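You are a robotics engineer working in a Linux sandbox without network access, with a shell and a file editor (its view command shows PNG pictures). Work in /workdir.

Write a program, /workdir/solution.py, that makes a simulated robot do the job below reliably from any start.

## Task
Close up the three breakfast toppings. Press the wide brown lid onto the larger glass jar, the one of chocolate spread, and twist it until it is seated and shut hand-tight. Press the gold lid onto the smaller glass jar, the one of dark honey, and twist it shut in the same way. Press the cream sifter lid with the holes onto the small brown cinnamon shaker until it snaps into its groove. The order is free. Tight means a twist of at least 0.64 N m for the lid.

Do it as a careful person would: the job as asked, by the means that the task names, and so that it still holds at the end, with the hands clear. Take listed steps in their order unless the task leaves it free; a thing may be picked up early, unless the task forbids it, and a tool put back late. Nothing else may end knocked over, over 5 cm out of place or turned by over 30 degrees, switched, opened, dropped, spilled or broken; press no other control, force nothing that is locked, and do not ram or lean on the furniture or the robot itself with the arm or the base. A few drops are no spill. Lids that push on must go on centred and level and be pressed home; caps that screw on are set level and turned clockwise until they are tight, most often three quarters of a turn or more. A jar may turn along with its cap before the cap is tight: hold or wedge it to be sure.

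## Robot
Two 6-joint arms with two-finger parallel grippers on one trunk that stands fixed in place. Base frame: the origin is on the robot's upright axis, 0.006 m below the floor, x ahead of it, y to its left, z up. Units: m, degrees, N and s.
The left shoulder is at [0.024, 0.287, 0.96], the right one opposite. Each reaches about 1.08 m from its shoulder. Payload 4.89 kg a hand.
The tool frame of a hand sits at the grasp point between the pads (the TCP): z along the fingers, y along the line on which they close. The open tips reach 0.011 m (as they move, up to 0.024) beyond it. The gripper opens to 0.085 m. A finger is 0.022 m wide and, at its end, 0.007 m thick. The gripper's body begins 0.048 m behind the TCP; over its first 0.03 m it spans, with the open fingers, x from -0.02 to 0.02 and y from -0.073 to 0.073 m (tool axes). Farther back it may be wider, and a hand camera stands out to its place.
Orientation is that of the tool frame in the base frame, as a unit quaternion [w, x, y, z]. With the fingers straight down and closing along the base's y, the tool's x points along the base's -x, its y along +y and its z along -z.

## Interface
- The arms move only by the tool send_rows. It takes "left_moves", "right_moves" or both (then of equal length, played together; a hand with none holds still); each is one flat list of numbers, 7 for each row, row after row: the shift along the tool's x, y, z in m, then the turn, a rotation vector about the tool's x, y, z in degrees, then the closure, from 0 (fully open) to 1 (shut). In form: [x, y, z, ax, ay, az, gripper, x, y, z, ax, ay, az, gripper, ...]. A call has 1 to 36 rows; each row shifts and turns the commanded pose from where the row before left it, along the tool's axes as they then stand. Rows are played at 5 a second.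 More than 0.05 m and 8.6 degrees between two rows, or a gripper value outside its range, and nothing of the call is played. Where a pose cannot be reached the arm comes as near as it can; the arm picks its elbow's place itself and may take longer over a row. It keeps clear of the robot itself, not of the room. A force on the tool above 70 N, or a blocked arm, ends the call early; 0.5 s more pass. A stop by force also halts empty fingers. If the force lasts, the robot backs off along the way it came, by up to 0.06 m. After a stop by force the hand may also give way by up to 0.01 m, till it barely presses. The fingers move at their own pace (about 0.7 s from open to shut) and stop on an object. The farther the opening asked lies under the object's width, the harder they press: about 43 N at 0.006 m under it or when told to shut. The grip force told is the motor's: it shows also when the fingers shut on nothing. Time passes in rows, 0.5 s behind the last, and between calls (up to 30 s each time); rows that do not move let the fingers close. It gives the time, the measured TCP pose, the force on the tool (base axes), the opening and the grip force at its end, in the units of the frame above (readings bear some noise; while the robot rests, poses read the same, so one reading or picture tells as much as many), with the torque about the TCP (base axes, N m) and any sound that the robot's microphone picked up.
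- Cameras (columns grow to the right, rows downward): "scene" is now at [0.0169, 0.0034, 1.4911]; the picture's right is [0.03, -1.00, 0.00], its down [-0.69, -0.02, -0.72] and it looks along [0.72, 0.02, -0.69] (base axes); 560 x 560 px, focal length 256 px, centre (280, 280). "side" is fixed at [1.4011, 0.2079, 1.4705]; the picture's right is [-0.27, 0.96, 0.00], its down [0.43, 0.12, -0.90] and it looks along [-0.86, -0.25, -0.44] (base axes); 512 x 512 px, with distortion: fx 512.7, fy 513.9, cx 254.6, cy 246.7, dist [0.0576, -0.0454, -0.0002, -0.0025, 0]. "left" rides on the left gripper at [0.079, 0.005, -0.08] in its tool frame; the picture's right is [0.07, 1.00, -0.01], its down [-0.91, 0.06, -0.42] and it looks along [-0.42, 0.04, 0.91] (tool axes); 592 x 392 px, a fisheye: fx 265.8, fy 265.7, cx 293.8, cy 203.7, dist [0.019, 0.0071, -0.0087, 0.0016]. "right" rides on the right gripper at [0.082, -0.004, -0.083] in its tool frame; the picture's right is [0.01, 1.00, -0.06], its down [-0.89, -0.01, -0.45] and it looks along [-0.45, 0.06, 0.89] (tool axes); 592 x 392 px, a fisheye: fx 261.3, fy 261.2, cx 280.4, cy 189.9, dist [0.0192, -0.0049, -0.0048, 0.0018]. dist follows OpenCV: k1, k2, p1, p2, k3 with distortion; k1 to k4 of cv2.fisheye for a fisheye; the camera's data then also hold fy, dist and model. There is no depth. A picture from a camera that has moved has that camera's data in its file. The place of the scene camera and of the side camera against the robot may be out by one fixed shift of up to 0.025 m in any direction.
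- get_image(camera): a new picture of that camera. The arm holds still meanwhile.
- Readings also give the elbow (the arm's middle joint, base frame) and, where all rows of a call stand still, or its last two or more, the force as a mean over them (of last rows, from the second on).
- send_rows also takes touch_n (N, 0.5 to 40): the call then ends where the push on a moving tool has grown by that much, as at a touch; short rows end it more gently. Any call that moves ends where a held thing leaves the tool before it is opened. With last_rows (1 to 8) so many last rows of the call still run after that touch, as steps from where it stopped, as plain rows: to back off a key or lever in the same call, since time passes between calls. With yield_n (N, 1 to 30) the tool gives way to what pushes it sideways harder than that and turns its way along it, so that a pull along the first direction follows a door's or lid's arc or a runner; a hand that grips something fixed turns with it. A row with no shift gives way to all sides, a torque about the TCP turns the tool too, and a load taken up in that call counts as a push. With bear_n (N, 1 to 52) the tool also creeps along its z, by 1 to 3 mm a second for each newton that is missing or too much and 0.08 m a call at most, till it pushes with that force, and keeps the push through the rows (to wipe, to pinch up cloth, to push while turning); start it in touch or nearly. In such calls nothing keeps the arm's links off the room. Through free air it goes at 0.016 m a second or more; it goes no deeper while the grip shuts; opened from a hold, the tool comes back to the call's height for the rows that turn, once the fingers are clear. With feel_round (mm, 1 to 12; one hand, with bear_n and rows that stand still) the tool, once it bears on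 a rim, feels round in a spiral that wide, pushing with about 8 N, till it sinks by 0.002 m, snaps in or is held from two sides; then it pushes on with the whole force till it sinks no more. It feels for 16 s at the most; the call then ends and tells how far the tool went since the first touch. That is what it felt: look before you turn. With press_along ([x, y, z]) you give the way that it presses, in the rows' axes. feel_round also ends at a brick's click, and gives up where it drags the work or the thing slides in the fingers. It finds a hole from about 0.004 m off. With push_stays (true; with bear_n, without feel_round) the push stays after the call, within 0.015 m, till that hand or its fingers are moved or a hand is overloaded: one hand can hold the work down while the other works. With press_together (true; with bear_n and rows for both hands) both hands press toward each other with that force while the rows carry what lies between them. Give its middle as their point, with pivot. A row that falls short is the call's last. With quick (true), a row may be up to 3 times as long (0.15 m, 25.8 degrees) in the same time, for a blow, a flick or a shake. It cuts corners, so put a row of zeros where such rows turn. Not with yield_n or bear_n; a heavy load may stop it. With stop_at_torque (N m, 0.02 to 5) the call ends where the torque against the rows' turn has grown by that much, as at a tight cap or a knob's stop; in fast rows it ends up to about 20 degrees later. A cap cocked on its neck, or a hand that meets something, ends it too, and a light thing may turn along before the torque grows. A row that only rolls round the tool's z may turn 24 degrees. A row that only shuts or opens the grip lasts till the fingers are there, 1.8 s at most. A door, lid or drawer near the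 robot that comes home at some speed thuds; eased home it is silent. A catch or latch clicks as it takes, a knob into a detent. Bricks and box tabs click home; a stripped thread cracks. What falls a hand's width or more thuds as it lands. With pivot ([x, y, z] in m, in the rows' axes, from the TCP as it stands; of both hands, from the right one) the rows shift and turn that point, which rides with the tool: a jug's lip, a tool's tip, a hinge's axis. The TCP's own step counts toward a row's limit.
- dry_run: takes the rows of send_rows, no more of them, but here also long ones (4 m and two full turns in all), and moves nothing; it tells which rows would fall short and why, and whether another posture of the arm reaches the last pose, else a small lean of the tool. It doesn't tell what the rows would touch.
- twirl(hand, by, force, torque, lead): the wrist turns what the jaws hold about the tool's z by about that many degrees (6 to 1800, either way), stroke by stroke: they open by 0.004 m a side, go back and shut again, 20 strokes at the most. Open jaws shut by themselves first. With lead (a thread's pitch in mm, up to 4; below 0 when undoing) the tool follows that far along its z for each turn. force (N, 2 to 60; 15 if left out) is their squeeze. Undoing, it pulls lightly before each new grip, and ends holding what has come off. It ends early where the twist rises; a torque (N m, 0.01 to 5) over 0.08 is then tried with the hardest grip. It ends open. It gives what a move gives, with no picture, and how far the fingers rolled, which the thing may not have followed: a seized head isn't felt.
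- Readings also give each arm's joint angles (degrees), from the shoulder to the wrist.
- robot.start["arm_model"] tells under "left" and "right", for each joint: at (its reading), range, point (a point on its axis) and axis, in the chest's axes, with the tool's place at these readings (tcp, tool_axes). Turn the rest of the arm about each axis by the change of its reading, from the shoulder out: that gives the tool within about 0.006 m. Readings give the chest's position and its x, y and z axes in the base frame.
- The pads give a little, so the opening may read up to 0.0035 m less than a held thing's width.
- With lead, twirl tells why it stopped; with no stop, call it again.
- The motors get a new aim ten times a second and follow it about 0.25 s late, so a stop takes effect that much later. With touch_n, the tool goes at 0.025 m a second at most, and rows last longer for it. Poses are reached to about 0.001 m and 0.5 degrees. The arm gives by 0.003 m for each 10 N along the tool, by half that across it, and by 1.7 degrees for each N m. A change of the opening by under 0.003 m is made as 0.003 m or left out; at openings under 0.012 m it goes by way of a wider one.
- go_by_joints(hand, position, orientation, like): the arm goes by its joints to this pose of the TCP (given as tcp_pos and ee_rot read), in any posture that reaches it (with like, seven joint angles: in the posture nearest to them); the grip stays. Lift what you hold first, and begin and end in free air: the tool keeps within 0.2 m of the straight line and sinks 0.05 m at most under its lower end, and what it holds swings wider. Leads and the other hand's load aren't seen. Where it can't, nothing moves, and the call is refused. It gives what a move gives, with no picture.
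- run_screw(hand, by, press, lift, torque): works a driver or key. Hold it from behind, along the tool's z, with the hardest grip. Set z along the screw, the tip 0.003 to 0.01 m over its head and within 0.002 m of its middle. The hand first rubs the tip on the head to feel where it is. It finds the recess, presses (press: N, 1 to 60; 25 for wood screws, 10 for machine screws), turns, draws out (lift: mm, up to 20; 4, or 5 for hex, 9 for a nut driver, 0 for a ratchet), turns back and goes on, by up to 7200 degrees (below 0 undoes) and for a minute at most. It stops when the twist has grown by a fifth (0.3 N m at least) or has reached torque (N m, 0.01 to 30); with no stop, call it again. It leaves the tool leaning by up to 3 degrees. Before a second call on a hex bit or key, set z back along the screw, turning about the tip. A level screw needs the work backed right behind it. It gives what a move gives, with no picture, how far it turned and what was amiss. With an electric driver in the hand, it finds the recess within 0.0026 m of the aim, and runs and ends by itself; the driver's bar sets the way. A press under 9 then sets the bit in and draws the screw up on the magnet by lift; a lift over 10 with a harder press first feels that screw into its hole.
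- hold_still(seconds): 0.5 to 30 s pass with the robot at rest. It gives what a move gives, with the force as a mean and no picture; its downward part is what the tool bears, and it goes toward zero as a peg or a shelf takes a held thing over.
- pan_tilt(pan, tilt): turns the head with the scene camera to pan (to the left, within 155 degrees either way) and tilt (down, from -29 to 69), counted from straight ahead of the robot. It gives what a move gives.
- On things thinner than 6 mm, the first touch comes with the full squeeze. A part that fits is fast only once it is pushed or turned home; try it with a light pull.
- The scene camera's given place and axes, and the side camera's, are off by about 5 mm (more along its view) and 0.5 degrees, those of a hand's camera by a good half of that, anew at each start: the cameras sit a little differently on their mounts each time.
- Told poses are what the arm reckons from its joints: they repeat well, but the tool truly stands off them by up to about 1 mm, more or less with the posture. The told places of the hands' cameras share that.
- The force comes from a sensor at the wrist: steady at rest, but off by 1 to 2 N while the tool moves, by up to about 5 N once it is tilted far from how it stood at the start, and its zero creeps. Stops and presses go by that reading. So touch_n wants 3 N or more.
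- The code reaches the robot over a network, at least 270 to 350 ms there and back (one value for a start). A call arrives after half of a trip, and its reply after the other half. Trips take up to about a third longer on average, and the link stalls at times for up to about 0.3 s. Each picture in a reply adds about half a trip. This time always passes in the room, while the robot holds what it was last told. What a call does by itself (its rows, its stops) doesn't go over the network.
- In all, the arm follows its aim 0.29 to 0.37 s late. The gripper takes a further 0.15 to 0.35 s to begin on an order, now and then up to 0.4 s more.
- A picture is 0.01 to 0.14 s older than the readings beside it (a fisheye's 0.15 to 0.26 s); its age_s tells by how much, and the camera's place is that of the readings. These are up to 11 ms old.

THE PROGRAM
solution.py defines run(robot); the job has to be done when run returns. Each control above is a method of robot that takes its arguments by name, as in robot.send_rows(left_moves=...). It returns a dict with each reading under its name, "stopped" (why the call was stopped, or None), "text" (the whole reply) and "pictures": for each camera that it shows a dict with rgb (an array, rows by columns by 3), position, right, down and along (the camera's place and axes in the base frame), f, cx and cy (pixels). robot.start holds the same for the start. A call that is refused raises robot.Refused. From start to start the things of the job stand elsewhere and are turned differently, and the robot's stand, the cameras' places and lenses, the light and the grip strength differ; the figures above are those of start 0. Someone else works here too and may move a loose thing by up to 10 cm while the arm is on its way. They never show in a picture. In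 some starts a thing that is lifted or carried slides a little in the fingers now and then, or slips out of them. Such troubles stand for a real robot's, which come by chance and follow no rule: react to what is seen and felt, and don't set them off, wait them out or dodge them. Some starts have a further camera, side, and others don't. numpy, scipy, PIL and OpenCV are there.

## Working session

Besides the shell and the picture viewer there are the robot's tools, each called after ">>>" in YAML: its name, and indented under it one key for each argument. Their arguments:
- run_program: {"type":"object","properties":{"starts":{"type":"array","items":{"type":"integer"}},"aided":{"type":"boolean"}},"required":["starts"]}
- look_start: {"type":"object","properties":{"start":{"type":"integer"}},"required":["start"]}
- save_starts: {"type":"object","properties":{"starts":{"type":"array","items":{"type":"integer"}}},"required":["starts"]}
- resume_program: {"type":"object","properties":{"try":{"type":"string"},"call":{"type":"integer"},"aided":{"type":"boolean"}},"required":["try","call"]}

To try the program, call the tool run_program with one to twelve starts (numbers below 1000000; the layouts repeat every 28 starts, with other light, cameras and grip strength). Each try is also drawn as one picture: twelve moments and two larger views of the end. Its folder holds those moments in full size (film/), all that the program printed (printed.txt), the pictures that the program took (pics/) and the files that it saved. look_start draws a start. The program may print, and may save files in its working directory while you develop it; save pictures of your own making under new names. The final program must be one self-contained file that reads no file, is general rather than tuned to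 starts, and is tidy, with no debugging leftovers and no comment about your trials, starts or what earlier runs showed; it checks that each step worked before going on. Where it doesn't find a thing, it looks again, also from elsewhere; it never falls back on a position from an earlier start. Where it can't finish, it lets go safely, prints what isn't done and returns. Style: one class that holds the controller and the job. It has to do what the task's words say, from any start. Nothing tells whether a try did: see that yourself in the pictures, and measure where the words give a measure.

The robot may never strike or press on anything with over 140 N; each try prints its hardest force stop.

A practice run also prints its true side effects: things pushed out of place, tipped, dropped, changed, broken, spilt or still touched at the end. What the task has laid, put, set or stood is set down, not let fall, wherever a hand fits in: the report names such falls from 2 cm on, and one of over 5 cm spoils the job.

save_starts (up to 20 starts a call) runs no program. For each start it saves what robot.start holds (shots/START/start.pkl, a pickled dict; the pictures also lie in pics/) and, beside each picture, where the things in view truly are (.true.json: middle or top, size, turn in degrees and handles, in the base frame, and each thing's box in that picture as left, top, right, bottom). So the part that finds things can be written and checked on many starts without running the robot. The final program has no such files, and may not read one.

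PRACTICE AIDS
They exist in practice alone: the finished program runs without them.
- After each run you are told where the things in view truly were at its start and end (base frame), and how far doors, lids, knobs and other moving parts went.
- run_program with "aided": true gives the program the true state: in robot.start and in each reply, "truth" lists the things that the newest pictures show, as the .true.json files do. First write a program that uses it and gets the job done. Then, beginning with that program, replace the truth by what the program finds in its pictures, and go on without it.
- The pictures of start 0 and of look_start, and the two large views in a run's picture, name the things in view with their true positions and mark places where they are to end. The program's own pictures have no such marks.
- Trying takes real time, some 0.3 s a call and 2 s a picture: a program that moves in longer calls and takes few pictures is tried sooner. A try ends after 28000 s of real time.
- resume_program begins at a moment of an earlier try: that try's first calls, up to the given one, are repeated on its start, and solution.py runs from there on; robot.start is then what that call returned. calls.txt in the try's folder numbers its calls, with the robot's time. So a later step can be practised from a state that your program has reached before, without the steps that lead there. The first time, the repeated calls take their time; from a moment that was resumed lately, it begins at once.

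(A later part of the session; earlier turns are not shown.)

>>> run_program:
  starts: [0,1,7,13]
  aided: true

```text
start 0: the program ran to its end; ended at 661 s after 323 calls; force stops 0; side effects: none; picture: runs/015_start0/film.png
truly, at the start (base frame, m): cinnamon shaker middle [0.513, 0.22, 0.939], turned 12.0 degrees; choc spread jar middle [0.908, -0.032, 0.971], turned 110.0 degrees; honey jar middle [0.774, 0.035, 0.964], turned -3.0 degrees; breakfast bowl middle [0.515, 0.046, 0.949], turned 36.0 degrees; sifter lid middle [0.497, 0.317, 0.923], turned -3.0 degrees; quarter-cup measure middle [0.635, 0.198, 0.927], turned 129.0 degrees; glass measuring jug middle [0.502, 0.475, 0.963], turned 1.0 degrees; eggshell middle [0.639, 0.373, 0.929], turned 24.0 degrees; small plastic cup middle [0.731, 0.202, 0.934], turned -16.0 degrees; half-cup measure middle [0.7, 0.308, 0.932], turned -150.0 degrees; spoon middle [0.618, -0.064, 0.924], turned 13.0 degrees
truly, at the end (base frame, m): cinnamon shaker middle [0.513, 0.22, 0.939], turned 12.0 degrees; choc spread jar middle [0.91, -0.037, 0.971], turned 109.0 degrees; honey jar middle [0.772, 0.032, 0.964], turned -7.0 degrees; glass measuring jug middle [0.502, 0.475, 0.963], turned 1.0 degrees; canister lid middle [0.742, 0.521, 1.05], turned 42.0 degrees; eggshell middle [0.639, 0.373, 0.929], turned 24.0 degrees; eggshell middle [0.668, 0.437, 0.937], turned 1.0 degrees; sifter lid middle [0.513, 0.22, 0.965], turned -6.0 degrees; kitchen scale middle [0.623, -0.709, 0.925], turned -88.0 degrees; half-cup measure middle [0.7, 0.308, 0.932], turned -150.0 degrees; oats canister middle [0.742, 0.521, 0.975], turned 42.0 degrees; kitchen scale tare button middle [0.539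, -0.767, 0.935], slid to -0.0 (shut 0.0, open 0.002); quarter-cup measure middle [0.635, 0.198, 0.927], turned 129.0 degrees; small plastic cup middle [0.731, 0.202, 0.934], turned -16.0 degrees; blue-rimmed ramekin middle [0.812, 0.245, 0.947], turned 35.0 degrees; apple middle [0.878, -0.532, 0.949], turned 41.0 degrees
truly, parts that move: kitchen scale tare button slides from 0 (shut) to 2 (open) mm: -0 at the start, -0 to -0 on the way, -0 at the end; pantry cupboard drawer slides from 0 (shut) to 445 (open) mm: 0 at the start, 0 to 0 on the way, 0 at the end; top utensil unit drawer slides from 0 (shut) to 445 (open) mm: 0 at the start, 0 to 0 on the way, 0 at the end
|picked sifter lid 120 [-0.   1.  26.4] 0.75 Setback: the sifter lid slid in the fingers.
While letting go: the left hand fell short: stopped in row 4 (left hand): the held thing left the tool; the commanded pose is now the measured one.
|picked sifter lid 120 [-0.2  0.5 27.2] 0.79 Setback: the left hand fell short: stopped in row 6 (left hand): the held thing left the tool; the commanded pose is now the measured one.
|picked sifter lid 120 [-1.2  0.3 26.6] 0.69 |depth 0.0 |tap [-0.05  0.13] |tap [0.09 0.14] |tap [ 0.05 -0.01] |force 25.0 4.3 |end depth 4.2 |carry [ 0.91 -0.03] [ 0.83 -0.15] 13 |heading -15.0 |picked brown lid -160 [-0.3  0.1 19.8] 0.52 |depth 13.1 |pressed 13.1 |46:0.03 |92:0.01 |139:0.04 |185:0.04 |231:0.03 |272:0.96 |carry [0.77 0.03] [ 0.77 -0.08] 12 |heading -55.0 |picked gold lid -100 [-0.8  0.5 23. ] 0.63 |depth 7.5 |pressed 7.5 |64:0.01 |128:0.04 |192:0.02 |256:0.05 |287:1.18 |carry [ 0.77 -0.08] [0.77 0.03] 12 |carry [ 0.83 -0.16] [ 0.91 -0.04] 13

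start 1: the program ran to its end; ended at 630 s after 304 calls; force stops 0; side effects: none; picture: runs/015_start1/film.png
truly, at the start (base frame, m): cinnamon shaker middle [0.504, 0.122, 0.937], turned -103.0 degrees; choc spread jar middle [0.705, -0.267, 0.969], turned -171.0 degrees; honey jar middle [0.815, -0.19, 0.962], turned 74.0 degrees; lid middle [0.597, -0.287, 0.924], turned -1.0 degrees; spoon middle [0.564, -0.19, 0.922], turned -12.0 degrees; breakfast bowl middle [0.571, -0.063, 0.948], turned 21.0 degrees; lid middle [0.678, -0.373, 0.921], turned -9.0 degrees; sifter lid middle [0.567, 0.208, 0.922], turned -4.0 degrees
truly, at the end (base frame, m): cinnamon shaker middle [0.503, 0.122, 0.937], turned -103.0 degrees; choc spread jar middle [0.704, -0.271, 0.969], turned -175.0 degrees; honey jar middle [0.816, -0.194, 0.962], turned 73.0 degrees; glass measuring jug middle [0.604, 0.402, 0.961], turned -51.0 degrees; eggshell middle [0.688, 0.321, 0.936], turned -4.0 degrees; lid middle [0.704, -0.271, 1.018], turned 84.0 degrees; canister lid middle [0.818, 0.411, 1.049], turned 5.0 degrees; eggshell middle [0.651, 0.298, 0.927], turned -2.0 degrees; apple middle [0.779, -0.635, 0.945], turned 66.0 degrees; oats canister middle [0.818, 0.411, 0.973], turned 5.0 degrees; half-cup measure middle [0.699, 0.204, 0.93], turned -138.0 degrees; sifter lid middle [0.503, 0.122, 0.964], turned -4.0 degrees; spoon middle [0.564, -0.19, 0.922], turned -12.0 degrees; kitchen scale middle [0.529, -0.814, 0.923], turned -93.0 degrees; kitchen scale tare button middle [0.44, -0.864, 0.933], slid to -0.0 (shut 0.0, open 0.002); small plastic cup middle [0.709, 0.089, 0.932], turned -3.0 degrees
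truly, parts that move: kitchen scale tare button slides from 0 (shut) to 2 (open) mm: -0 at the start, -0 to -0 on the way, -0 at the end; top utensil unit drawer slides from 0 (shut) to 445 (open) mm: 0 at the start, 0 to 0 on the way, 0 at the end; pantry cupboard drawer slides from 0 (shut) to 445 (open) mm: 0 at the start, 0 to 0 on the way, 0 at the end
|picked sifter lid 60 [ 0.6  0.4 27.6] 0.75 |depth 0.5 |tap [-0.11 -0.06] |force 25.0 3.4 |force 40.0 4.5 |end depth 4.3 |heading -15.0 |picked brown lid 140 [-0.   0.8 20.4] 0.68 |depth 13.3 |pressed 13.3 |38:0.03 |76:0.00 |115:0.03 |153:0.01 |191:0.03 |230:0.01 |268:0.16 |273:1.05 |carry [ 0.7  -0.27] [ 0.81 -0.38] 12 |carry [ 0.81 -0.19] [ 0.7  -0.28] 12 |heading -15.0 |picked gold lid 50 [-0.2  0.3 22.8] 0.77 |depth 0.2 |tap [-0.03  0.06] |pressed 7.7 |37:0.03 |74:0.04 |111:0.07 |149:0.06 |186:0.04 |223:0.04 |260:0.30 |274:1.01 |carry [ 0.71 -0.28] [ 0.82 -0.19] 12 |carry [ 0.81 -0.38] [ 0.7  -0.27] 12

start 7: the program ran to its end; ended at 639 s after 287 calls; force stops 0; side effects: none; picture: runs/015_start7/film.png
truly, at the start (base frame, m): cinnamon shaker middle [0.458, 0.211, 0.937], turned -115.0 degrees; choc spread jar middle [0.706, -0.104, 0.969], turned 23.0 degrees; honey jar middle [0.783, 0.161, 0.962], turned 4.0 degrees; lid middle [0.601, -0.264, 0.924], turned 5.0 degrees; sifter lid middle [0.473, 0.308, 0.921], turned 2.0 degrees; eggshell middle [0.564, 0.324, 0.927], turned -24.0 degrees; spoon middle [0.541, -0.124, 0.922], turned 54.0 degrees; glass measuring jug middle [0.461, 0.447, 0.961], turned -18.0 degrees; half-cup measure middle [0.636, 0.274, 0.93], turned -159.0 degrees; quarter-cup measure middle [0.582, 0.144, 0.925], turned 141.0 degrees; eggshell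 middle [0.599, 0.414, 0.935], turned 3.0 degrees; lid middle [0.708, -0.263, 0.921], turned 0.0 degrees; small plastic cup middle [0.697, 0.192, 0.932], turned 53.0 degrees; breakfast bowl middle [0.462, 0.026, 0.947], turned 10.0 degrees; canister lid middle [0.64, 0.557, 1.048], turned 61.0 degrees; blue-rimmed ramekin middle [0.783, 0.289, 0.945], turned 72.0 degrees
truly, at the end (base frame, m): cinnamon shaker middle [0.458, 0.211, 0.937], turned -115.0 degrees; choc spread jar middle [0.706, -0.102, 0.969], turned 22.0 degrees; honey jar middle [0.781, 0.159, 0.962], turned 2.0 degrees; canister lid middle [0.64, 0.557, 1.048], turned 61.0 degrees; glass measuring jug middle [0.461, 0.447, 0.961], turned -18.0 degrees; eggshell middle [0.599, 0.414, 0.935], turned 3.0 degrees; eggshell middle [0.564, 0.324, 0.927], turned -24.0 degrees; oats canister middle [0.64, 0.557, 0.973], turned 61.0 degrees; half-cup measure middle [0.636, 0.274, 0.93], turned -159.0 degrees; sifter lid middle [0.458, 0.211, 0.963], turned 2.0 degrees; kitchen scale middle [0.604, -0.733, 0.923], turned -85.0 degrees; kitchen scale tare button middle [0.523, -0.795, 0.933], slid to -0.0 (shut 0.0, open 0.002); blue-rimmed ramekin middle [0.783, 0.289, 0.945], turned 72.0 degrees; small plastic cup middle [0.697, 0.192, 0.932], turned 53.0 degrees; lid middle [0.781, 0.159, 1.006], turned 88.0 degrees; quarter-cup measure middle [0.582, 0.144, 0.925], turned 141.0 degrees
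truly, parts that move: kitchen scale tare button slides from 0 (shut) to 2 (open) mm: -0 at the start, -0 to -0 on the way, -0 at the end; pantry cupboard drawer slides from 0 (shut) to 445 (open) mm: 0 at the start, 0 to 0 on the way, 0 at the end; top utensil unit drawer slides from 0 (shut) to 445 (open) mm: 0 at the start, 0 to 0 on the way, 0 at the end
|picked sifter lid 40 [ 0.4  0.5 26.3] 0.69 |depth -0.1 |tap [ 0.17 -0.03] |tap [0.05 0.  ] |force 25.0 3.1 |force 40.0 4.2 |end depth 4.0 |heading -85.0 Setback: the brown lid is no longer where it was.
|carry [ 0.71 -0.1 ] [ 0.65 -0.16] 7 |carry [0.78 0.16] [ 0.78 -0.1 ] 27 |heading -45.0 |picked gold lid -110 [ 0.5  1.1 23.2] 0.5 |depth -0.2 |tap [-0.12  0.11] |tap [-0.03 -0.05] |pressed 7.5 |64:-0.01 |128:-0.01 |192:-0.01 |256:0.09 |274:1.10 |heading -85.0 |picked brown lid -70 [-0.6  0.7 20.4] 0.69 |depth 13.7 |pressed 13.7 |64:-0.02 |128:0.02 |192:0.02 |256:0.03 |274:1.33 |carry [ 0.78 -0.1 ] [0.78 0.16] 27 |carry [ 0.65 -0.16] [ 0.71 -0.1 ] 7

start 13: the program ran to its end; ended at 651 s after 301 calls; force stops 0; side effects: none; picture: runs/015_start13/film.png
truly, at the start (base frame, m): cinnamon shaker middle [0.512, 0.194, 0.937], turned 170.0 degrees; choc spread jar middle [0.843, -0.101, 0.969], turned 118.0 degrees; honey jar middle [0.886, 0.12, 0.962], turned -20.0 degrees; sifter lid middle [0.501, 0.34, 0.922], turned 3.0 degrees; eggshell middle [0.613, 0.351, 0.928], turned -25.0 degrees; breakfast bowl middle [0.519, 0.047, 0.948], turned 5.0 degrees; half-cup measure middle [0.692, 0.288, 0.93], turned -131.0 degrees; quarter-cup measure middle [0.675, 0.134, 0.926], turned 146.0 degrees; glass measuring jug middle [0.564, 0.488, 0.961], turned -10.0 degrees; spoon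 middle [0.554, -0.125, 0.922], turned -28.0 degrees; small plastic cup middle [0.751, 0.166, 0.932], turned 27.0 degrees; eggshell middle [0.681, 0.436, 0.936], turned 29.0 degrees; lid middle [0.657, -0.273, 0.924], turned 2.0 degrees; canister lid middle [0.697, 0.559, 1.049], turned 44.0 degrees; blue-rimmed ramekin middle [0.833, 0.233, 0.945], turned 40.0 degrees; oats canister middle [0.697, 0.559, 0.973], turned 44.0 degrees
truly, at the end (base frame, m): cinnamon shaker middle [0.512, 0.195, 0.937], turned 169.0 degrees; choc spread jar middle [0.842, -0.105, 0.969], turned 110.0 degrees; honey jar middle [0.885, 0.105, 0.962], turned -30.0 degrees; glass measuring jug middle [0.564, 0.488, 0.961], turned -10.0 degrees; canister lid middle [0.697, 0.559, 1.049], turned 44.0 degrees; eggshell middle [0.613, 0.351, 0.928], turned -25.0 degrees; eggshell middle [0.681, 0.436, 0.936], turned 29.0 degrees; sifter lid middle [0.512, 0.195, 0.964], turned 3.0 degrees; oats canister middle [0.697, 0.559, 0.973], turned 44.0 degrees; half-cup measure middle [0.692, 0.288, 0.93], turned -131.0 degrees; kitchen scale middle [0.615, -0.736, 0.923], turned -88.0 degrees; kitchen scale tare button middle [0.531, -0.794, 0.933], slid to -0.0 (shut 0.0, open 0.002); small plastic cup middle [0.751, 0.166, 0.932], turned 27.0 degrees; quarter-cup measure middle [0.675, 0.134, 0.926], turned 146.0 degrees; blue-rimmed ramekin middle [0.833, 0.233, 0.945], turned 40.0 degrees; spoon middle [0.554, -0.125, 0.922], turned -28.0 degrees
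truly, parts that move: kitchen scale tare button slides from 0 (shut) to 2 (open) mm: -0 at the start, -0 to -0 on the way, -0 at the end; pantry cupboard drawer slides from 0 (shut) to 445 (open) mm: 0 at the start, 0 to 0 on the way, 0 at the end; top utensil unit drawer slides from 0 (shut) to 445 (open) mm: 0 at the start, 0 to 0 on the way, 0 at the end
|picked sifter lid 130 [ 0.   0.1 26.8] 0.74 |depth 3.0 |force 25.0 3.3 |force 40.0 6.2 |end depth 6.0 |carry [ 0.84 -0.1 ] [ 0.81 -0.13] 4 |heading -55.0 Setback: the brown lid is no longer where it was.
|carry [0.89 0.12] [ 0.74 -0.23] 36 |heading -15.0 |picked gold lid -10 [ 0.2  0.6 22.6] 0.77 |depth 7.6 |pressed 7.3 |41:0.01 |83:-0.01 |124:0.03 |166:0.00 |207:-0.02 |249:0.00 |286:0.99 |heading -55.0 |picked brown lid 160 [-0.6  0.4 19.9] 0.62 |depth 14.8 |pressed 14.8 |63:0.04 |128:-0.01 |192:0.04 |256:0.01 |293:1.09 |carry [ 0.74 -0.23] [0.89 0.11] 35 |carry [ 0.81 -0.13] [ 0.84 -0.1 ] 4
```

```bash
cd /workdir/dev; ls; wc -l p*.py; cat p4_job.py
```

```text
base.py
build.py
cam.py
data.py
e1.py
e2.py
e3.py
e4.py
e5.py
ed.py
kin.py
lay.py
logs.py
mont.py
p1_cam.py
p2_map.py
p3_find.py
p4_job.py
p9_log.py
prof.py
show.py
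state.py
summ.py
t1.py
t10.py
t11.py
t12.py
t2.py
t20.py
t3.py
t4.py
t5.py
t6.py
t7.py
t8.py
t9.py
tail.py
tints.py
track.py
x_prof.py
  260 p1_cam.py
  134 p2_map.py
  153 p3_find.py
  725 p4_job.py
   29 p9_log.py
   28 prof.py
 1329 total
from p3_find import *  # dev


# ---------------------------------------------------------------- the robot and the job

# x, y, height, heading, outward lean: together these views cover the counter from many sides
OUTLOOKS = {
    "left": [(0.52, 0.14, 0.17, 70, 0), (0.48, 0.30, 0.21, 0, 0), (0.49, 0.42, 0.22, -70, 0),
             (0.62, 0.29, 0.20, -80, 0), (0.70, 0.14, 0.19, -150, 20)],
    "right": [(0.52, -0.33, 0.20, 0, 0), (0.60, -0.08, 0.17, -50, 0), (0.76, 0.0, 0.20, 15, 10),
              (0.72, -0.32, 0.17, 70, 0), (0.83, -0.2, 0.19, 135, 15), (0.85, 0.0, 0.19, 165, 35)]}
REST_PLACES = {"left": (0.55, 0.4), "right": (0.52, -0.5)}
LOOKING_FRAMES = {"left": top_frame(70.0), "right": top_frame(-120.0)}
TRAVEL_HEIGHT = 0.16
OVER_HOLDING_HAND = 0.22
MOST_STRETCH = 0.80
MOST_ROLL = 170.0
HALF_STROKE = 32.0
TIGHT_TWIST = 0.95
ATTEMPTS = 3


class Breakfast:
    """Drives both arms and closes the three toppings. A step that fails raises RuntimeError."""

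    def __init__(self, robot):
        self.robot = robot
        self.reading = robot.start
        self.shoulders = {hand: np.add(robot.start["chest position"], robot.start["arm_model"][hand]["point"][0])
                          for hand in HANDS}
        self.closure = dict.fromkeys(HANDS, 0.0)
        self.middle_heading = {"left": -10.0, "right": 15.0}
        self.left_is_sideways = False
        self.mounts = dict.fromkeys(HANDS, np.zeros(6))
        self.level = None
        self.counter = np.ones(MAP_PLACES.shape[:2], bool)
        self.free = None
        self.clutter = None
        self.eyes = {}
        self.close_views = []
        self.shaker, *self.jars = self.vessels = job_things()
        self.things = [vessel.lid for vessel in self.vessels] + list(self.vessels)
        self.way_out = None
        self.loads = {}
        self.sounds = []

    # ------------------------------------------------------------ readings

    def call(self, control, **arguments):
        self.reading = getattr(self.robot, control)(**arguments)
        self.sounds.append(str(self.reading.get("heard", "")))
        return self.reading["stopped"]

    def position(self, hand):
        return np.array(self.reading[f"{hand}_tcp_pos"], float)

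    def height(self, hand):
        return self.position(hand)[2] - self.level

    def frame(self, hand):
        return Rotation.from_quat(np.roll(self.reading[f"{hand}_ee_rot"], -1)).as_matrix()

    def heading(self, hand):
        return near_angle(swing_and_heading(self.frame(hand))[1], self.middle_heading[hand])

    def gap(self, hand):
        return self.reading[f"{hand}_finger_gap"]

    def moment(self, hand):
        return np.array(self.reading[f"{hand}_moment"], float)

    def twist(self):
        return self.moment("right")[2]

    def heard(self, word):
        return any(word in sound for sound in self.sounds)

    def at(self, place, height):
        """The point at a height over a place of the counter."""
        return np.array([place[0], place[1], self.level + height])

    # ------------------------------------------------------------ moving

    def play(self, hand, steps, **options):
        """Plays steps (shift and turn) with the hand's closure; tells why they were stopped."""
        for first in range(0, len(steps), 36):
            rows = [float(value) for step in steps[first:first + 36] for value in (*step, self.closure[hand])]
            stopped = self.call("send_rows", **{f"{hand}_moves": rows}, **options)
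            if stopped:
                return stopped
        return None

    def stay(self, hand, rows, **options):
        return self.play(hand, np.zeros((rows, 6)), **options)

    def nudge(self, hand, *shifts, **options):
        """Plays small shifts that are given in the base's axes."""
        return self.play(hand, [np.r_[shift @ self.frame(hand), 0.0, 0.0, 0.0] for shift in shifts], **options)

    def roll(self, angles, **options):
        """Turns the right hand clockwise about its fingers, by an angle in each row."""
        return self.play("right", [[0.0, 0.0, 0.0, 0.0, 0.0, angle] for angle in angles], **options)

    def steps_through(self, hand, positions, frame, pace):
        """Steps through positions; the frame is reached at the first, within the wrist's range."""
        def unfolded(position, axes):
            swing, heading = swing_and_heading(axes)
            return np.r_[position, swing, near_angle(heading, self.middle_heading[hand])]

        axes = self.frame(hand)
        pose = unfolded(self.position(hand), axes)
        steps = []
        for goal in [unfolded(position, axes if frame is None else frame) for position in positions]:
            change = goal - pose
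            count = int(np.ceil(max(np.linalg.norm(change[:3]) / pace,
                                    (np.linalg.norm(change[3:6]) + abs(change[6])) / 8.4, 1)))
            for _ in range(count):
                pose = pose + change / count
                following = turned(pose[3:6]) @ top_frame(pose[6])
                steps.append(np.r_[axes.T @ change[:3] / count, turn_between(axes, following)])
                axes = following
        return steps

    def move(self, hand, *positions, frame=None, pace=0.04):
        """Moves through free air and checks that the hand got there."""
        stopped = self.play(hand, self.steps_through(hand, positions, frame, pace) + [np.zeros(6)])
        if stopped or np.linalg.norm(self.position(hand) - positions[-1]) > 0.01:
            raise RuntimeError(f"the {hand} hand fell short: {stopped or 'out of reach'}")

    def feel(self, hand, position, frame=None, pace=0.005, force=5.0):
        """Moves slowly and tells whether the hand touched something on the way."""
        return bool(self.play(hand, self.steps_through(hand, [position], frame, pace), touch_n=force))

    def rise(self, hand, height, pace=0.03):
        if self.height(hand) < height - 0.005:
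            self.move(hand, self.at(self.position(hand), height), pace=pace)

    def travel(self, hand, position, frame):
        """Goes to a high pose, over the things on the counter."""
        self.rise(hand, min(TRAVEL_HEIGHT, position[2] - self.level))
        self.move(hand, position, frame=frame)

    def rest(self, hand):
        """Takes a hand out of the other's way."""
        if hand == "right":
            self.travel(hand, self.at(REST_PLACES[hand], 0.24), top_frame(np.clip(self.heading(hand), 0, 135)))
        else:
            frame = side_frame(5.0) if self.left_is_sideways else top_frame(np.clip(self.heading(hand), -90, 0))
            self.travel(hand, self.at(REST_PLACES[hand], 0.3), frame)

    def open(self, hand, gap=FULL_GAP):
        self.closure[hand] = max(0.0, 1.0 - gap / FULL_GAP)
        self.stay(hand, 1)

    def shut(self, hand, thing):
        """Grips a thing and checks its width."""
        self.closure[hand] = 1.0
        self.stay(hand, 2)
        if abs(self.gap(hand) - thing.width) > 0.006:
            width = self.gap(hand)
            self.open(hand)
            raise RuntimeError(f"the fingers shut to {width:.3f} m on the {thing.name}")

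    def turn_left_sideways(self):
        """Brings the left arm into the posture that holds a jar from the side."""
        if not self.left_is_sideways:
            self.rest("right")
            self.travel("left", self.at((0.5, 0.25), 0.3), top_frame(0.0))
            quaternion = np.roll(Rotation.from_matrix(side_frame(-30.0)).as_quat(), 1)
            self.call("go_by_joints", hand="left", position=self.at((0.57, 0.25), 0.3).tolist(),
                      orientation=quaternion.tolist(), like=[0, 0, 0, 90, -15, -60, -15])
            self.left_is_sideways, self.middle_heading["left"] = True, 135.0
            self.rest("left")

    # ------------------------------------------------------------ reach and room

    def arm_plane(self, hand, positions, frame):
        """The heading of the arm's plane, and the wrist's distance and height in it."""
        wrist = positions - 0.242 * frame[:, 2] - self.shoulders[hand]
        distance = np.maximum(np.hypot(wrist[..., 0], wrist[..., 1]), 0.14)
        aside = np.arcsin(0.134 / distance) * np.sign(self.shoulders[hand][1])
        return np.degrees(np.arctan2(wrist[..., 1], wrist[..., 0]) + aside), distance * np.cos(aside), wrist[..., 2]

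    def reaches(self, hand, positions, frame, most=MOST_STRETCH):
        """Whether the arm reaches poses with its elbow still bent and its wrist within range."""
        heading, distance, height = self.arm_plane(hand, positions, frame)
        slope = np.arctan2(frame[2, 2], toward(heading) @ frame[:, 2])
        sideways = hand == "left" and self.left_is_sideways
        link = -0.1 if sideways else 0.1
        stretch = np.hypot(distance + link * np.sin(slope), height - link * np.cos(slope))
        roll = near_angle(swing_and_heading(frame)[1], self.middle_heading[hand]) - heading
        return (stretch > 0.22) & (stretch < most) & (sideways | (np.abs(roll) < MOST_ROLL))

    def last_heading(self, position, frame):
        """The farthest that the right wrist turns anticlockwise near a pose."""
        return float(self.arm_plane("right", position, frame)[0]) + MOST_ROLL

    def standing(self, *but):
        """The job's things that are known to stand on the counter, but for some."""
        return [thing for thing in self.things
                if thing.place is not None and not any(thing is other for other in but)]

    def room_field(self, *ignored):
        """The distance from the clutter and from the job's things, but for the ignored ones."""
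        field = self.clutter
        for thing in self.standing(*ignored):
            aside = np.linalg.norm(MAP_PLACES - thing.place, axis=-1) - thing.radius
            over = MAP_Z - thing.looks.circles[:, 1].max()
            field = np.minimum(field, np.hypot(aside.clip(0)[..., None], over.clip(0)))
        return field

    def jar_frames(self, place):
        """The frames, slanted where the arm needs it, in which the right hand gets over a jar."""
        options = itertools.product((35.0, 45.0, 20.0, 0.0, 55.0), (160.0, 145.0, 175.0, 125.0))
        frames = [top_frame(heading, lean) for lean, heading in options]
        return [frame for frame in frames if self.reaches("right", self.at(place, TRAVEL_HEIGHT), frame)]

    # ------------------------------------------------------------ looking

    def view_of(self, hand, picture):
        view = make_view(hand, picture, self.position(hand), self.frame(hand), self.gap(hand))
        correct_view(view, self.mounts[hand])
        return view

    def look(self, hand):
        view = self.view_of(hand, self.robot.get_image(camera=hand)["pictures"][hand])
        add_tint(view, self.level)
        return view

    def look_round(self, hand, higher=0.0):
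        """Views of the hand's side of the counter."""
        views = []
        for x, y, height, heading, lean in OUTLOOKS[hand]:
            position = self.at((x, y), height + higher)
            self.travel(hand, position, top_frame(heading, lean, heading_of(position - self.shoulders[hand])))
            views.append(self.look(hand))
        return views

    def camera_over(self, hand, place, height, frame):
        """The TCP position that puts the camera straight over a place."""
        return self.at(place - (frame @ self.eyes[hand])[:2], height)

    def unclaimed(self, thing, near=(0.0, 0.0), within=np.inf):
        """The cells of the map near a place where no other thing of the job stands."""
        cells = self.counter & (np.linalg.norm(MAP_PLACES - near, axis=-1) < within)
        for other in self.standing(thing):
            cells &= np.linalg.norm(MAP_PLACES - other.place, axis=-1) > 0.05
        return cells

    def spot(self, thing, view, near):
        """The place at which a view shows a thing standing near a place, or None."""
        guesses = candidates(thing.looks, [view], self.level, self.unclaimed(thing, near, 0.14))
        if any(np.linalg.norm(guess - near) < 0.03 for guess in guesses):
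            guesses.append(near)
        fits = [fit_outline(thing.looks, view, self.at(guess, 0.0)) for guess in guesses]
        fits = [fit for fit in fits if fit.support > 0.45 and abs(fit.grow) < 0.003]
        return max(fits, key=lambda fit: fit.support - 3.0 * np.linalg.norm(fit.foot[:2] - near)).foot[:2] if fits else None

    def confirm(self, hand, thing, within):
        """Takes another look at a thing from where the hand is, to see that it is still there."""
        before, seen = thing.place, self.spot(thing, self.look(hand), thing.place)
        if seen is not None:
            thing.place = seen
        if seen is None or np.linalg.norm(seen - before) > within:
            raise RuntimeError(f"the {thing.name} is no longer where it was")

    def close_look(self, hand, thing, guess, wished, height):
        """Follows a guess till the camera stands straight over the thing; gives its place or None."""
        for _ in range(3):
            outward = heading_of(guess - self.shoulders[hand][:2])
            frames = self.jar_frames(guess) if hand == "right" else [top_frame(-150.0, 25.0, outward)]
            poses = [(position, frame) for frame in wished + frames
                     for position in (self.camera_over(hand, guess, height, frame), self.at(guess, height))
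                     if self.reaches(hand, position, frame, 0.81)]
            if not poses:
                return None
            self.travel(hand, *poses[0])
            view = self.look(hand)
            place = self.spot(thing, view, guess)
            if place is not None and np.linalg.norm(place - guess) < 0.008:
                self.close_views.append(view)
                return place
            if place is None:
                nearby = self.unclaimed(thing, guess, 0.14)
                place = next(iter(candidates(thing.looks, [view], self.level, nearby)), guess)
                if np.linalg.norm(place - guess) < 0.015:
                    return None
            guess = place
        return None

    def guesses(self, thing, views):
        """Where a thing may stand: on the counter, with bare counter round it."""
        return candidates(thing.looks, views, self.level, self.unclaimed(thing) * island_weights(views, self.level))

    def find(self, hand, thing, frame=None, height=TRAVEL_HEIGHT, views=None):
        """Measures where a thing stands now; where it isn't as expected, looks round for it."""
        def trials():
            if thing.place is not None:
< truncated lines 347-477 >
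...e contact, till it drops over the rim."""
        rim, step = self.height(hand), np.zeros(3)
        for _ in range(14):
            self.nudge(hand, (rim + 0.002 - self.height(hand) + 0.003 * step.any()) * UP, 0 * UP, step, 0 * UP)
            unloaded = self.moment(hand)
            self.nudge(hand, *[(rim - 0.003 - self.height(hand)) / 3 * UP] * 3, 0 * UP, 0 * UP)
            step = np.cross(UP, self.moment(hand) - unloaded)
            print("|tap", np.round(step[:2], 2), end=" ")  # dbg
            if self.height(hand) < rim - 0.0018 or self.heard("snap"):
                return
            step *= 0.0008 / (np.linalg.norm(step) + 1e-9)
        raise RuntimeError(f"the {vessel.lid.name} does not go over the rim")

    def ease_off(self, hand):
        """Takes the push off the tool."""
        self.stay(hand, 5, bear_n=1.0)

    def leave_lid(self, hand, vessel):
        """Lets go of a lid that sits on its vessel, which from now on looks like that lid."""
        lid = self.loads.pop(hand).lid
        lid.place, vessel.lid_on = None, True
        vessel.looks = looks(lid.looks.circles + [0.0, vessel.height - lid.overlap], lid.looks.tints)
        self.open(hand)
        self.rise(hand, TRAVEL_HEIGHT)
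        self.look(hand)  # dbg

    def put_down(self, hand):
        """Sets a lid that a hand carries down where it came from, and lets go."""
        load = self.loads.pop(hand, None)
        if load and self.gap(hand) > load.lid.width - 0.006:
            home = load.view.tcp
            if np.linalg.norm((self.position(hand) - home)[:2]) > 0.01:
                self.travel(hand, self.at(home, self.height(hand) + load.lid.overlap + 0.01), load.view.tool)
                self.move(hand, home + 0.025 * UP, pace=0.02)
            self.feel(hand, home - 0.002 * UP, pace=0.002, force=4.0)
        self.open(hand)

    # ------------------------------------------------------------ the shaker

    def close_shaker(self, shaker):
        """Presses the sifter lid onto the shaker till it snaps."""
        self.rest("right")
        self.find("left", shaker, LOOKING_FRAMES["left"])
        self.set_lid_on("left", shaker)
        for force in (25.0, 40.0, 52.0):
            if not self.heard("snap"):
                self.stay("left", 6, bear_n=force)
                print("|force", force, round(self.depth("left", shaker) * 1000, 1), end=" ")  # dbg
        if not self.heard("snap"):
            self.nudge("left", *[-0.001 * UP] * 3)
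        self.ease_off("left")
        print("|end depth", round(self.depth("left", shaker) * 1000, 1), end=" ")  # dbg
        if not self.heard("snap"):
            raise RuntimeError("the sifter lid did not snap in")
        shaker.shut = True
        self.leave_lid("left", shaker)

    # ------------------------------------------------------------ the jars

    def holding_costs(self, jar, spots, field):
        """For each spot, the cost and the left hand's heading of the best way to work on a jar there."""
        headings = np.arange(-85.0, -10.0, 10.0)
        costs = []
        for heading in headings:
            side, top = side_frame(heading), top_frame(heading + 180.0)
            grips = spots + jar.grip * UP
            rooms = [hand_room(field, grips - back * side[:, 2], side) for back in (0.0, 0.035, 0.07)]
            rooms += [hand_room(field, spots + (jar.height + 0.004) * UP, top_frame(heading + 180.0 + turn))
                      for turn in (-HALF_STROKE, 0.0, HALF_STROKE)]
            room = np.min(rooms, axis=0)
            lifted = spots + self.level * UP
            possible = ((room > 0.012) & self.reaches("left", lifted + jar.grip * UP, side, 0.808)
                        & self.reaches("right", lifted + TRAVEL_HEIGHT * UP, top)
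                        & self.reaches("right", lifted + OVER_HOLDING_HAND * UP - 0.082 * top[:, 0], top, 0.81))
            cost = 4.0 * (0.025 - room).clip(0) + 0.0003 * abs(heading + 45.0)
            costs.append(np.where(possible, cost, np.inf))
        return np.min(costs, axis=0), headings[np.argmin(costs, axis=0)]

    def carrying_costs(self, jar, spots, field, frame):
        """The cost of carrying a jar low over the counter from the middle spot to each other one."""
        grips = spots + (jar.height - 0.022) * UP
        floor = np.minimum(field[..., 0], ndimage.distance_transform_edt(self.free, MAP_CELL) + 0.01)
        room = np.minimum(look_up(floor, spots) - jar.radius, hand_room(field, grips, frame))
        middle = (len(spots) // 2,) * 2
        passable = ((room > min(0.012, room[middle] - 0.002))
                    & self.reaches("right", spots + (self.level + TRAVEL_HEIGHT) * UP, frame, 0.805))
        costs = way_costs(np.where(passable, 0.01 + (0.03 - room).clip(0), np.inf), middle)
        return costs, 10.0 * max(0.0, 0.02 - hand_room(field, grips[middle], frame))

    def spots_round(self, jar):
        offsets = np.arange(-42, 43) * 0.01
        return level_grid(*(jar.place[:, None] + offsets), 0.0)

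    def plan_carry(self, jar, goal_costs, *ignored):
        """The cheapest carry of a jar to one of the spots round it, each with its own cost, or None."""
        spots, field = self.spots_round(jar), self.room_field(jar, *ignored)
        plans = []
        for frame in self.jar_frames(jar.place):
            costs, gripping = self.carrying_costs(jar, spots, field, frame)
            totals = costs + goal_costs + gripping + 0.004 * len(plans)
            goal = np.unravel_index(totals.argmin(), totals.shape)
            if np.isfinite(totals[goal]):
                way = [spots[cell][:2].astype(float) for cell in cheapest_way(costs, goal)]
                plans.append(SimpleNamespace(cost=totals[goal], frame=frame, goal=goal, way=way))
        return min(plans, key=lambda plan: plan.cost, default=None)

    def plan_work(self, jar, *ignored):
        """The carry to a spot where both hands can work on a jar, with the left hand's heading, or None."""
        costs, headings = self.holding_costs(jar, self.spots_round(jar), self.room_field(jar, jar.lid, *ignored))
        middle = (len(costs) // 2,) * 2
        if np.isfinite(costs[middle]):
            return SimpleNamespace(cost=0.0, way=[jar.place], heading=headings[middle])
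        plan = self.plan_carry(jar, 2.0 * ndimage.maximum_filter(costs, 3), *ignored)
        if plan:
            plan.heading = headings[plan.goal]
        return plan

    def plan_parking(self, other, jar):
        """The carry that takes the other jar out of the way of the work on a jar, or None."""
        work = self.plan_work(jar, other)
        if not work or other.place is None:
            return None
        needed = work.way + [work.way[-1] - back * toward(work.heading)[:2] for back in (0.06, 0.12, 0.18)]
        distances = np.linalg.norm(self.spots_round(other)[..., None, :2] - np.array(needed), axis=-1).min(-1)
        return self.plan_carry(other, np.where(distances > 0.11, 5.0 * (0.145 - distances).clip(0), np.inf))

    def carry_jar(self, jar, plan):
        """Carries a jar, gripped from above, just clear of the counter."""
        frame, held, grip = plan.frame, jar, jar.height - 0.022
        print("|carry", np.round(plan.way[0], 2), np.round(plan.way[-1], 2), len(plan.way), end=" ")  # dbg
        if jar.shut:
            held = jar.lid
            grip = jar.height - held.overlap - tip_reach(held.width) * frame[2, 2] + 0.011 * frame[2, 0]
        self.travel("right", self.at(jar.place, TRAVEL_HEIGHT), frame)
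        self.confirm("right", jar, 0.008)
        self.move("right", self.at(jar.place, jar.height + 0.036), frame=frame)
        if self.feel("right", self.at(jar.place, grip), frame, force=4.0):
            raise RuntimeError(f"the fingers met the top of the {jar.name}")
        self.shut("right", held)
        self.look("right")  # dbg
        if jar.home is None:
            jar.home = jar.place
        try:
            self.move("right", self.at(jar.place, grip + 0.006), pace=0.003)
            self.move("right", *[self.at(place, grip + 0.006) for place in plan.way[1:]], frame=frame, pace=0.015)
            self.look("right")  # dbg
        finally:
            jar.place = self.position("right")[:2]
            self.feel("right", self.at(jar.place, grip - 0.001), pace=0.0015, force=3.0)
            self.open("right")
            self.rise("right", TRAVEL_HEIGHT, pace=0.015)

    def bring_to_work(self, jar):
        """Sees to it that both hands can work on a jar; gives the left hand's heading."""
        other = next(each for each in self.jars if each is not jar)
        plan = self.plan_work(jar)
        parking = None if plan else self.plan_parking(other, jar)
        if parking and len(parking.way) > 1:
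            self.carry_jar(other, parking)
            plan = self.plan_work(jar)
        if not plan:
            raise RuntimeError(f"there is no room to hold the {jar.name}")
        if len(plan.way) > 1:
            self.carry_jar(jar, plan)
        return plan.heading

    def put_back(self, jar):
        """Carries a jar back to where it stood."""
        if jar.home is None:
            return
        self.find("right", jar)
        misses = np.linalg.norm(self.spots_round(jar)[..., :2] - jar.home, axis=-1)
        plan = self.plan_carry(jar, np.where(misses < 0.035, 10.0 * misses, np.inf))
        if not plan:
            raise RuntimeError(f"the way back is barred for the {jar.name}")
        if len(plan.way) > 1:
            self.carry_jar(jar, plan)
            self.confirm("right", jar, 0.01)
        jar.home = None

    def hold_jar(self, jar, heading):
        """Grips a jar from the side with the left hand while the right camera watches it."""
        side, top = side_frame(heading), top_frame(heading + 180.0)

        def grip(back):
            return self.at(jar.place, jar.grip) - back * side[:, 2]

        self.rest("right")
        self.travel("left", self.at(grip(0.07), 0.19), side)
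        self.move("left", self.at(grip(0.07), 0.14), frame=side)
        if self.feel("left", grip(0.07), side):
            raise RuntimeError(f"the left hand met something beside the {jar.name}")
        self.move("right", self.camera_over("right", jar.place, OVER_HOLDING_HAND, top), frame=top)
        self.confirm("right", jar, 0.01)
        self.way_out = grip(0.07)
        self.move("left", grip(0.055), frame=side)
        if self.feel("left", grip(0.003), side):
            raise RuntimeError(f"the left hand met the {jar.name} too early")
        self.shut("left", jar)
        self.confirm("right", jar, 0.01)

    def release_jar(self):
        self.open("left")
        if self.way_out is not None:
            self.move("left", self.way_out, pace=0.015)
            self.way_out = None

    def tighten(self, jar, middle):
        """Presses on the held jar's lid and turns it clockwise, stroke by stroke, till it is tight."""
        lid = jar.lid
        centre = self.at(jar.place, jar.height - lid.overlap + lid.grip + 0.002)
        first, last = min(middle + HALF_STROKE, self.last_heading(centre, top_frame(0.0))), middle - HALF_STROKE
        self.move("right", self.at(jar.place, 0.2) * 0.7 + 0.3 * self.position("right"), centre + 0.035 * UP,
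                  frame=top_frame(middle), pace=0.025)
        if self.feel("right", centre, top_frame(middle)):
            raise RuntimeError(f"the fingers met the top of the {lid.name}")
        snug = False
        for _ in range(20):
            self.move("right", centre, frame=top_frame(first))
            zero = self.twist()
            self.shut("right", lid)
            if not snug:
                count = int((first - last) / (6.0 if jar.turn + first - last < 240.0 else 2.0)) + 1
                snug = bool(self.roll([0.0, 0.0] + [(first - last) / count] * count, bear_n=12.0, stop_at_torque=0.35))
            while snug and self.heading("right") > last and self.twist() - zero < TIGHT_TWIST:
                self.roll([1.5])
            jar.turn += first - self.heading("right")
            twist = self.twist() - zero
            print("|%.0f:%.2f" % (jar.turn, twist), end=" ")  # dbg
            self.play("right", [[0, 0, -0.001, 0, 0, -twist]] * 2)
            self.open("right", lid.width + 0.012)
            if twist >= TIGHT_TWIST:
                jar.shut = True
                self.look("right")  # dbg
                self.look("left")  # dbg
                return
        raise RuntimeError(f"the {lid.name} does not get tight")

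    def close_jar(self, jar):
        """Presses a jar's lid on and twists it tight."""
        self.turn_left_sideways()
        self.find("right", jar)
        heading = self.bring_to_work(jar)
        print("|heading", heading, end=" ")  # dbg
        if not jar.lid_on:
            self.set_lid_on("right", jar)
            self.stay("right", 8, bear_n=12.0)
            self.ease_off("right")
            print("|pressed", round(self.depth("right", jar) * 1000, 1), end=" ")  # dbg
            if self.depth("right", jar) < 0.5 * jar.lid.overlap:
                raise RuntimeError(f"the {jar.lid.name} did not go onto the neck")
            self.leave_lid("right", jar)
            self.confirm("right", jar, 0.01)
        self.hold_jar(jar, heading)
        self.tighten(jar, heading + 180.0)
        self.let_go()

    def let_go(self):
        """Sets down what the hands hold and takes them clear."""
        steps = [(self.put_down, "right"), (self.rise, "right", TRAVEL_HEIGHT), (self.put_down, "left"),
                 (self.release_jar,), (self.rest, "right"), (self.rest, "left")]
        for step, *arguments in steps:
            try:
                step(*arguments)
            except (RuntimeError, self.robot.Refused) as trouble:
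                print(f"While letting go: {trouble}.")

    def attempt(self, step, *arguments):
        """Tells whether a step worked; if not, the hands are taken clear."""
        try:
            step(*arguments)
        except (RuntimeError, self.robot.Refused) as trouble:
            print(f"Setback: {trouble}.")
            self.let_go()
            return False
        return True

    def work_through(self, step, vessels):
        """Takes a step with each vessel, and comes back to those with which it failed."""
        for _ in range(ATTEMPTS):
            vessels = [vessel for vessel in vessels if not self.attempt(step, vessel)]

    def run(self):
        if any(self.attempt(self.survey) for _ in range(2)):
            self.work_through(self.close_shaker, [self.shaker])
            self.work_through(self.close_jar, self.jars)
            self.work_through(self.put_back, self.jars[::-1])
            self.let_go()
        for vessel in self.vessels:
            if not vessel.shut:
                print(f"Not done: the {vessel.name} is not shut.")
            if vessel.home is not None:
                print(f"Not done: the {vessel.name} is not back in its place.")


def run(robot):
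    Breakfast(robot).run()
```

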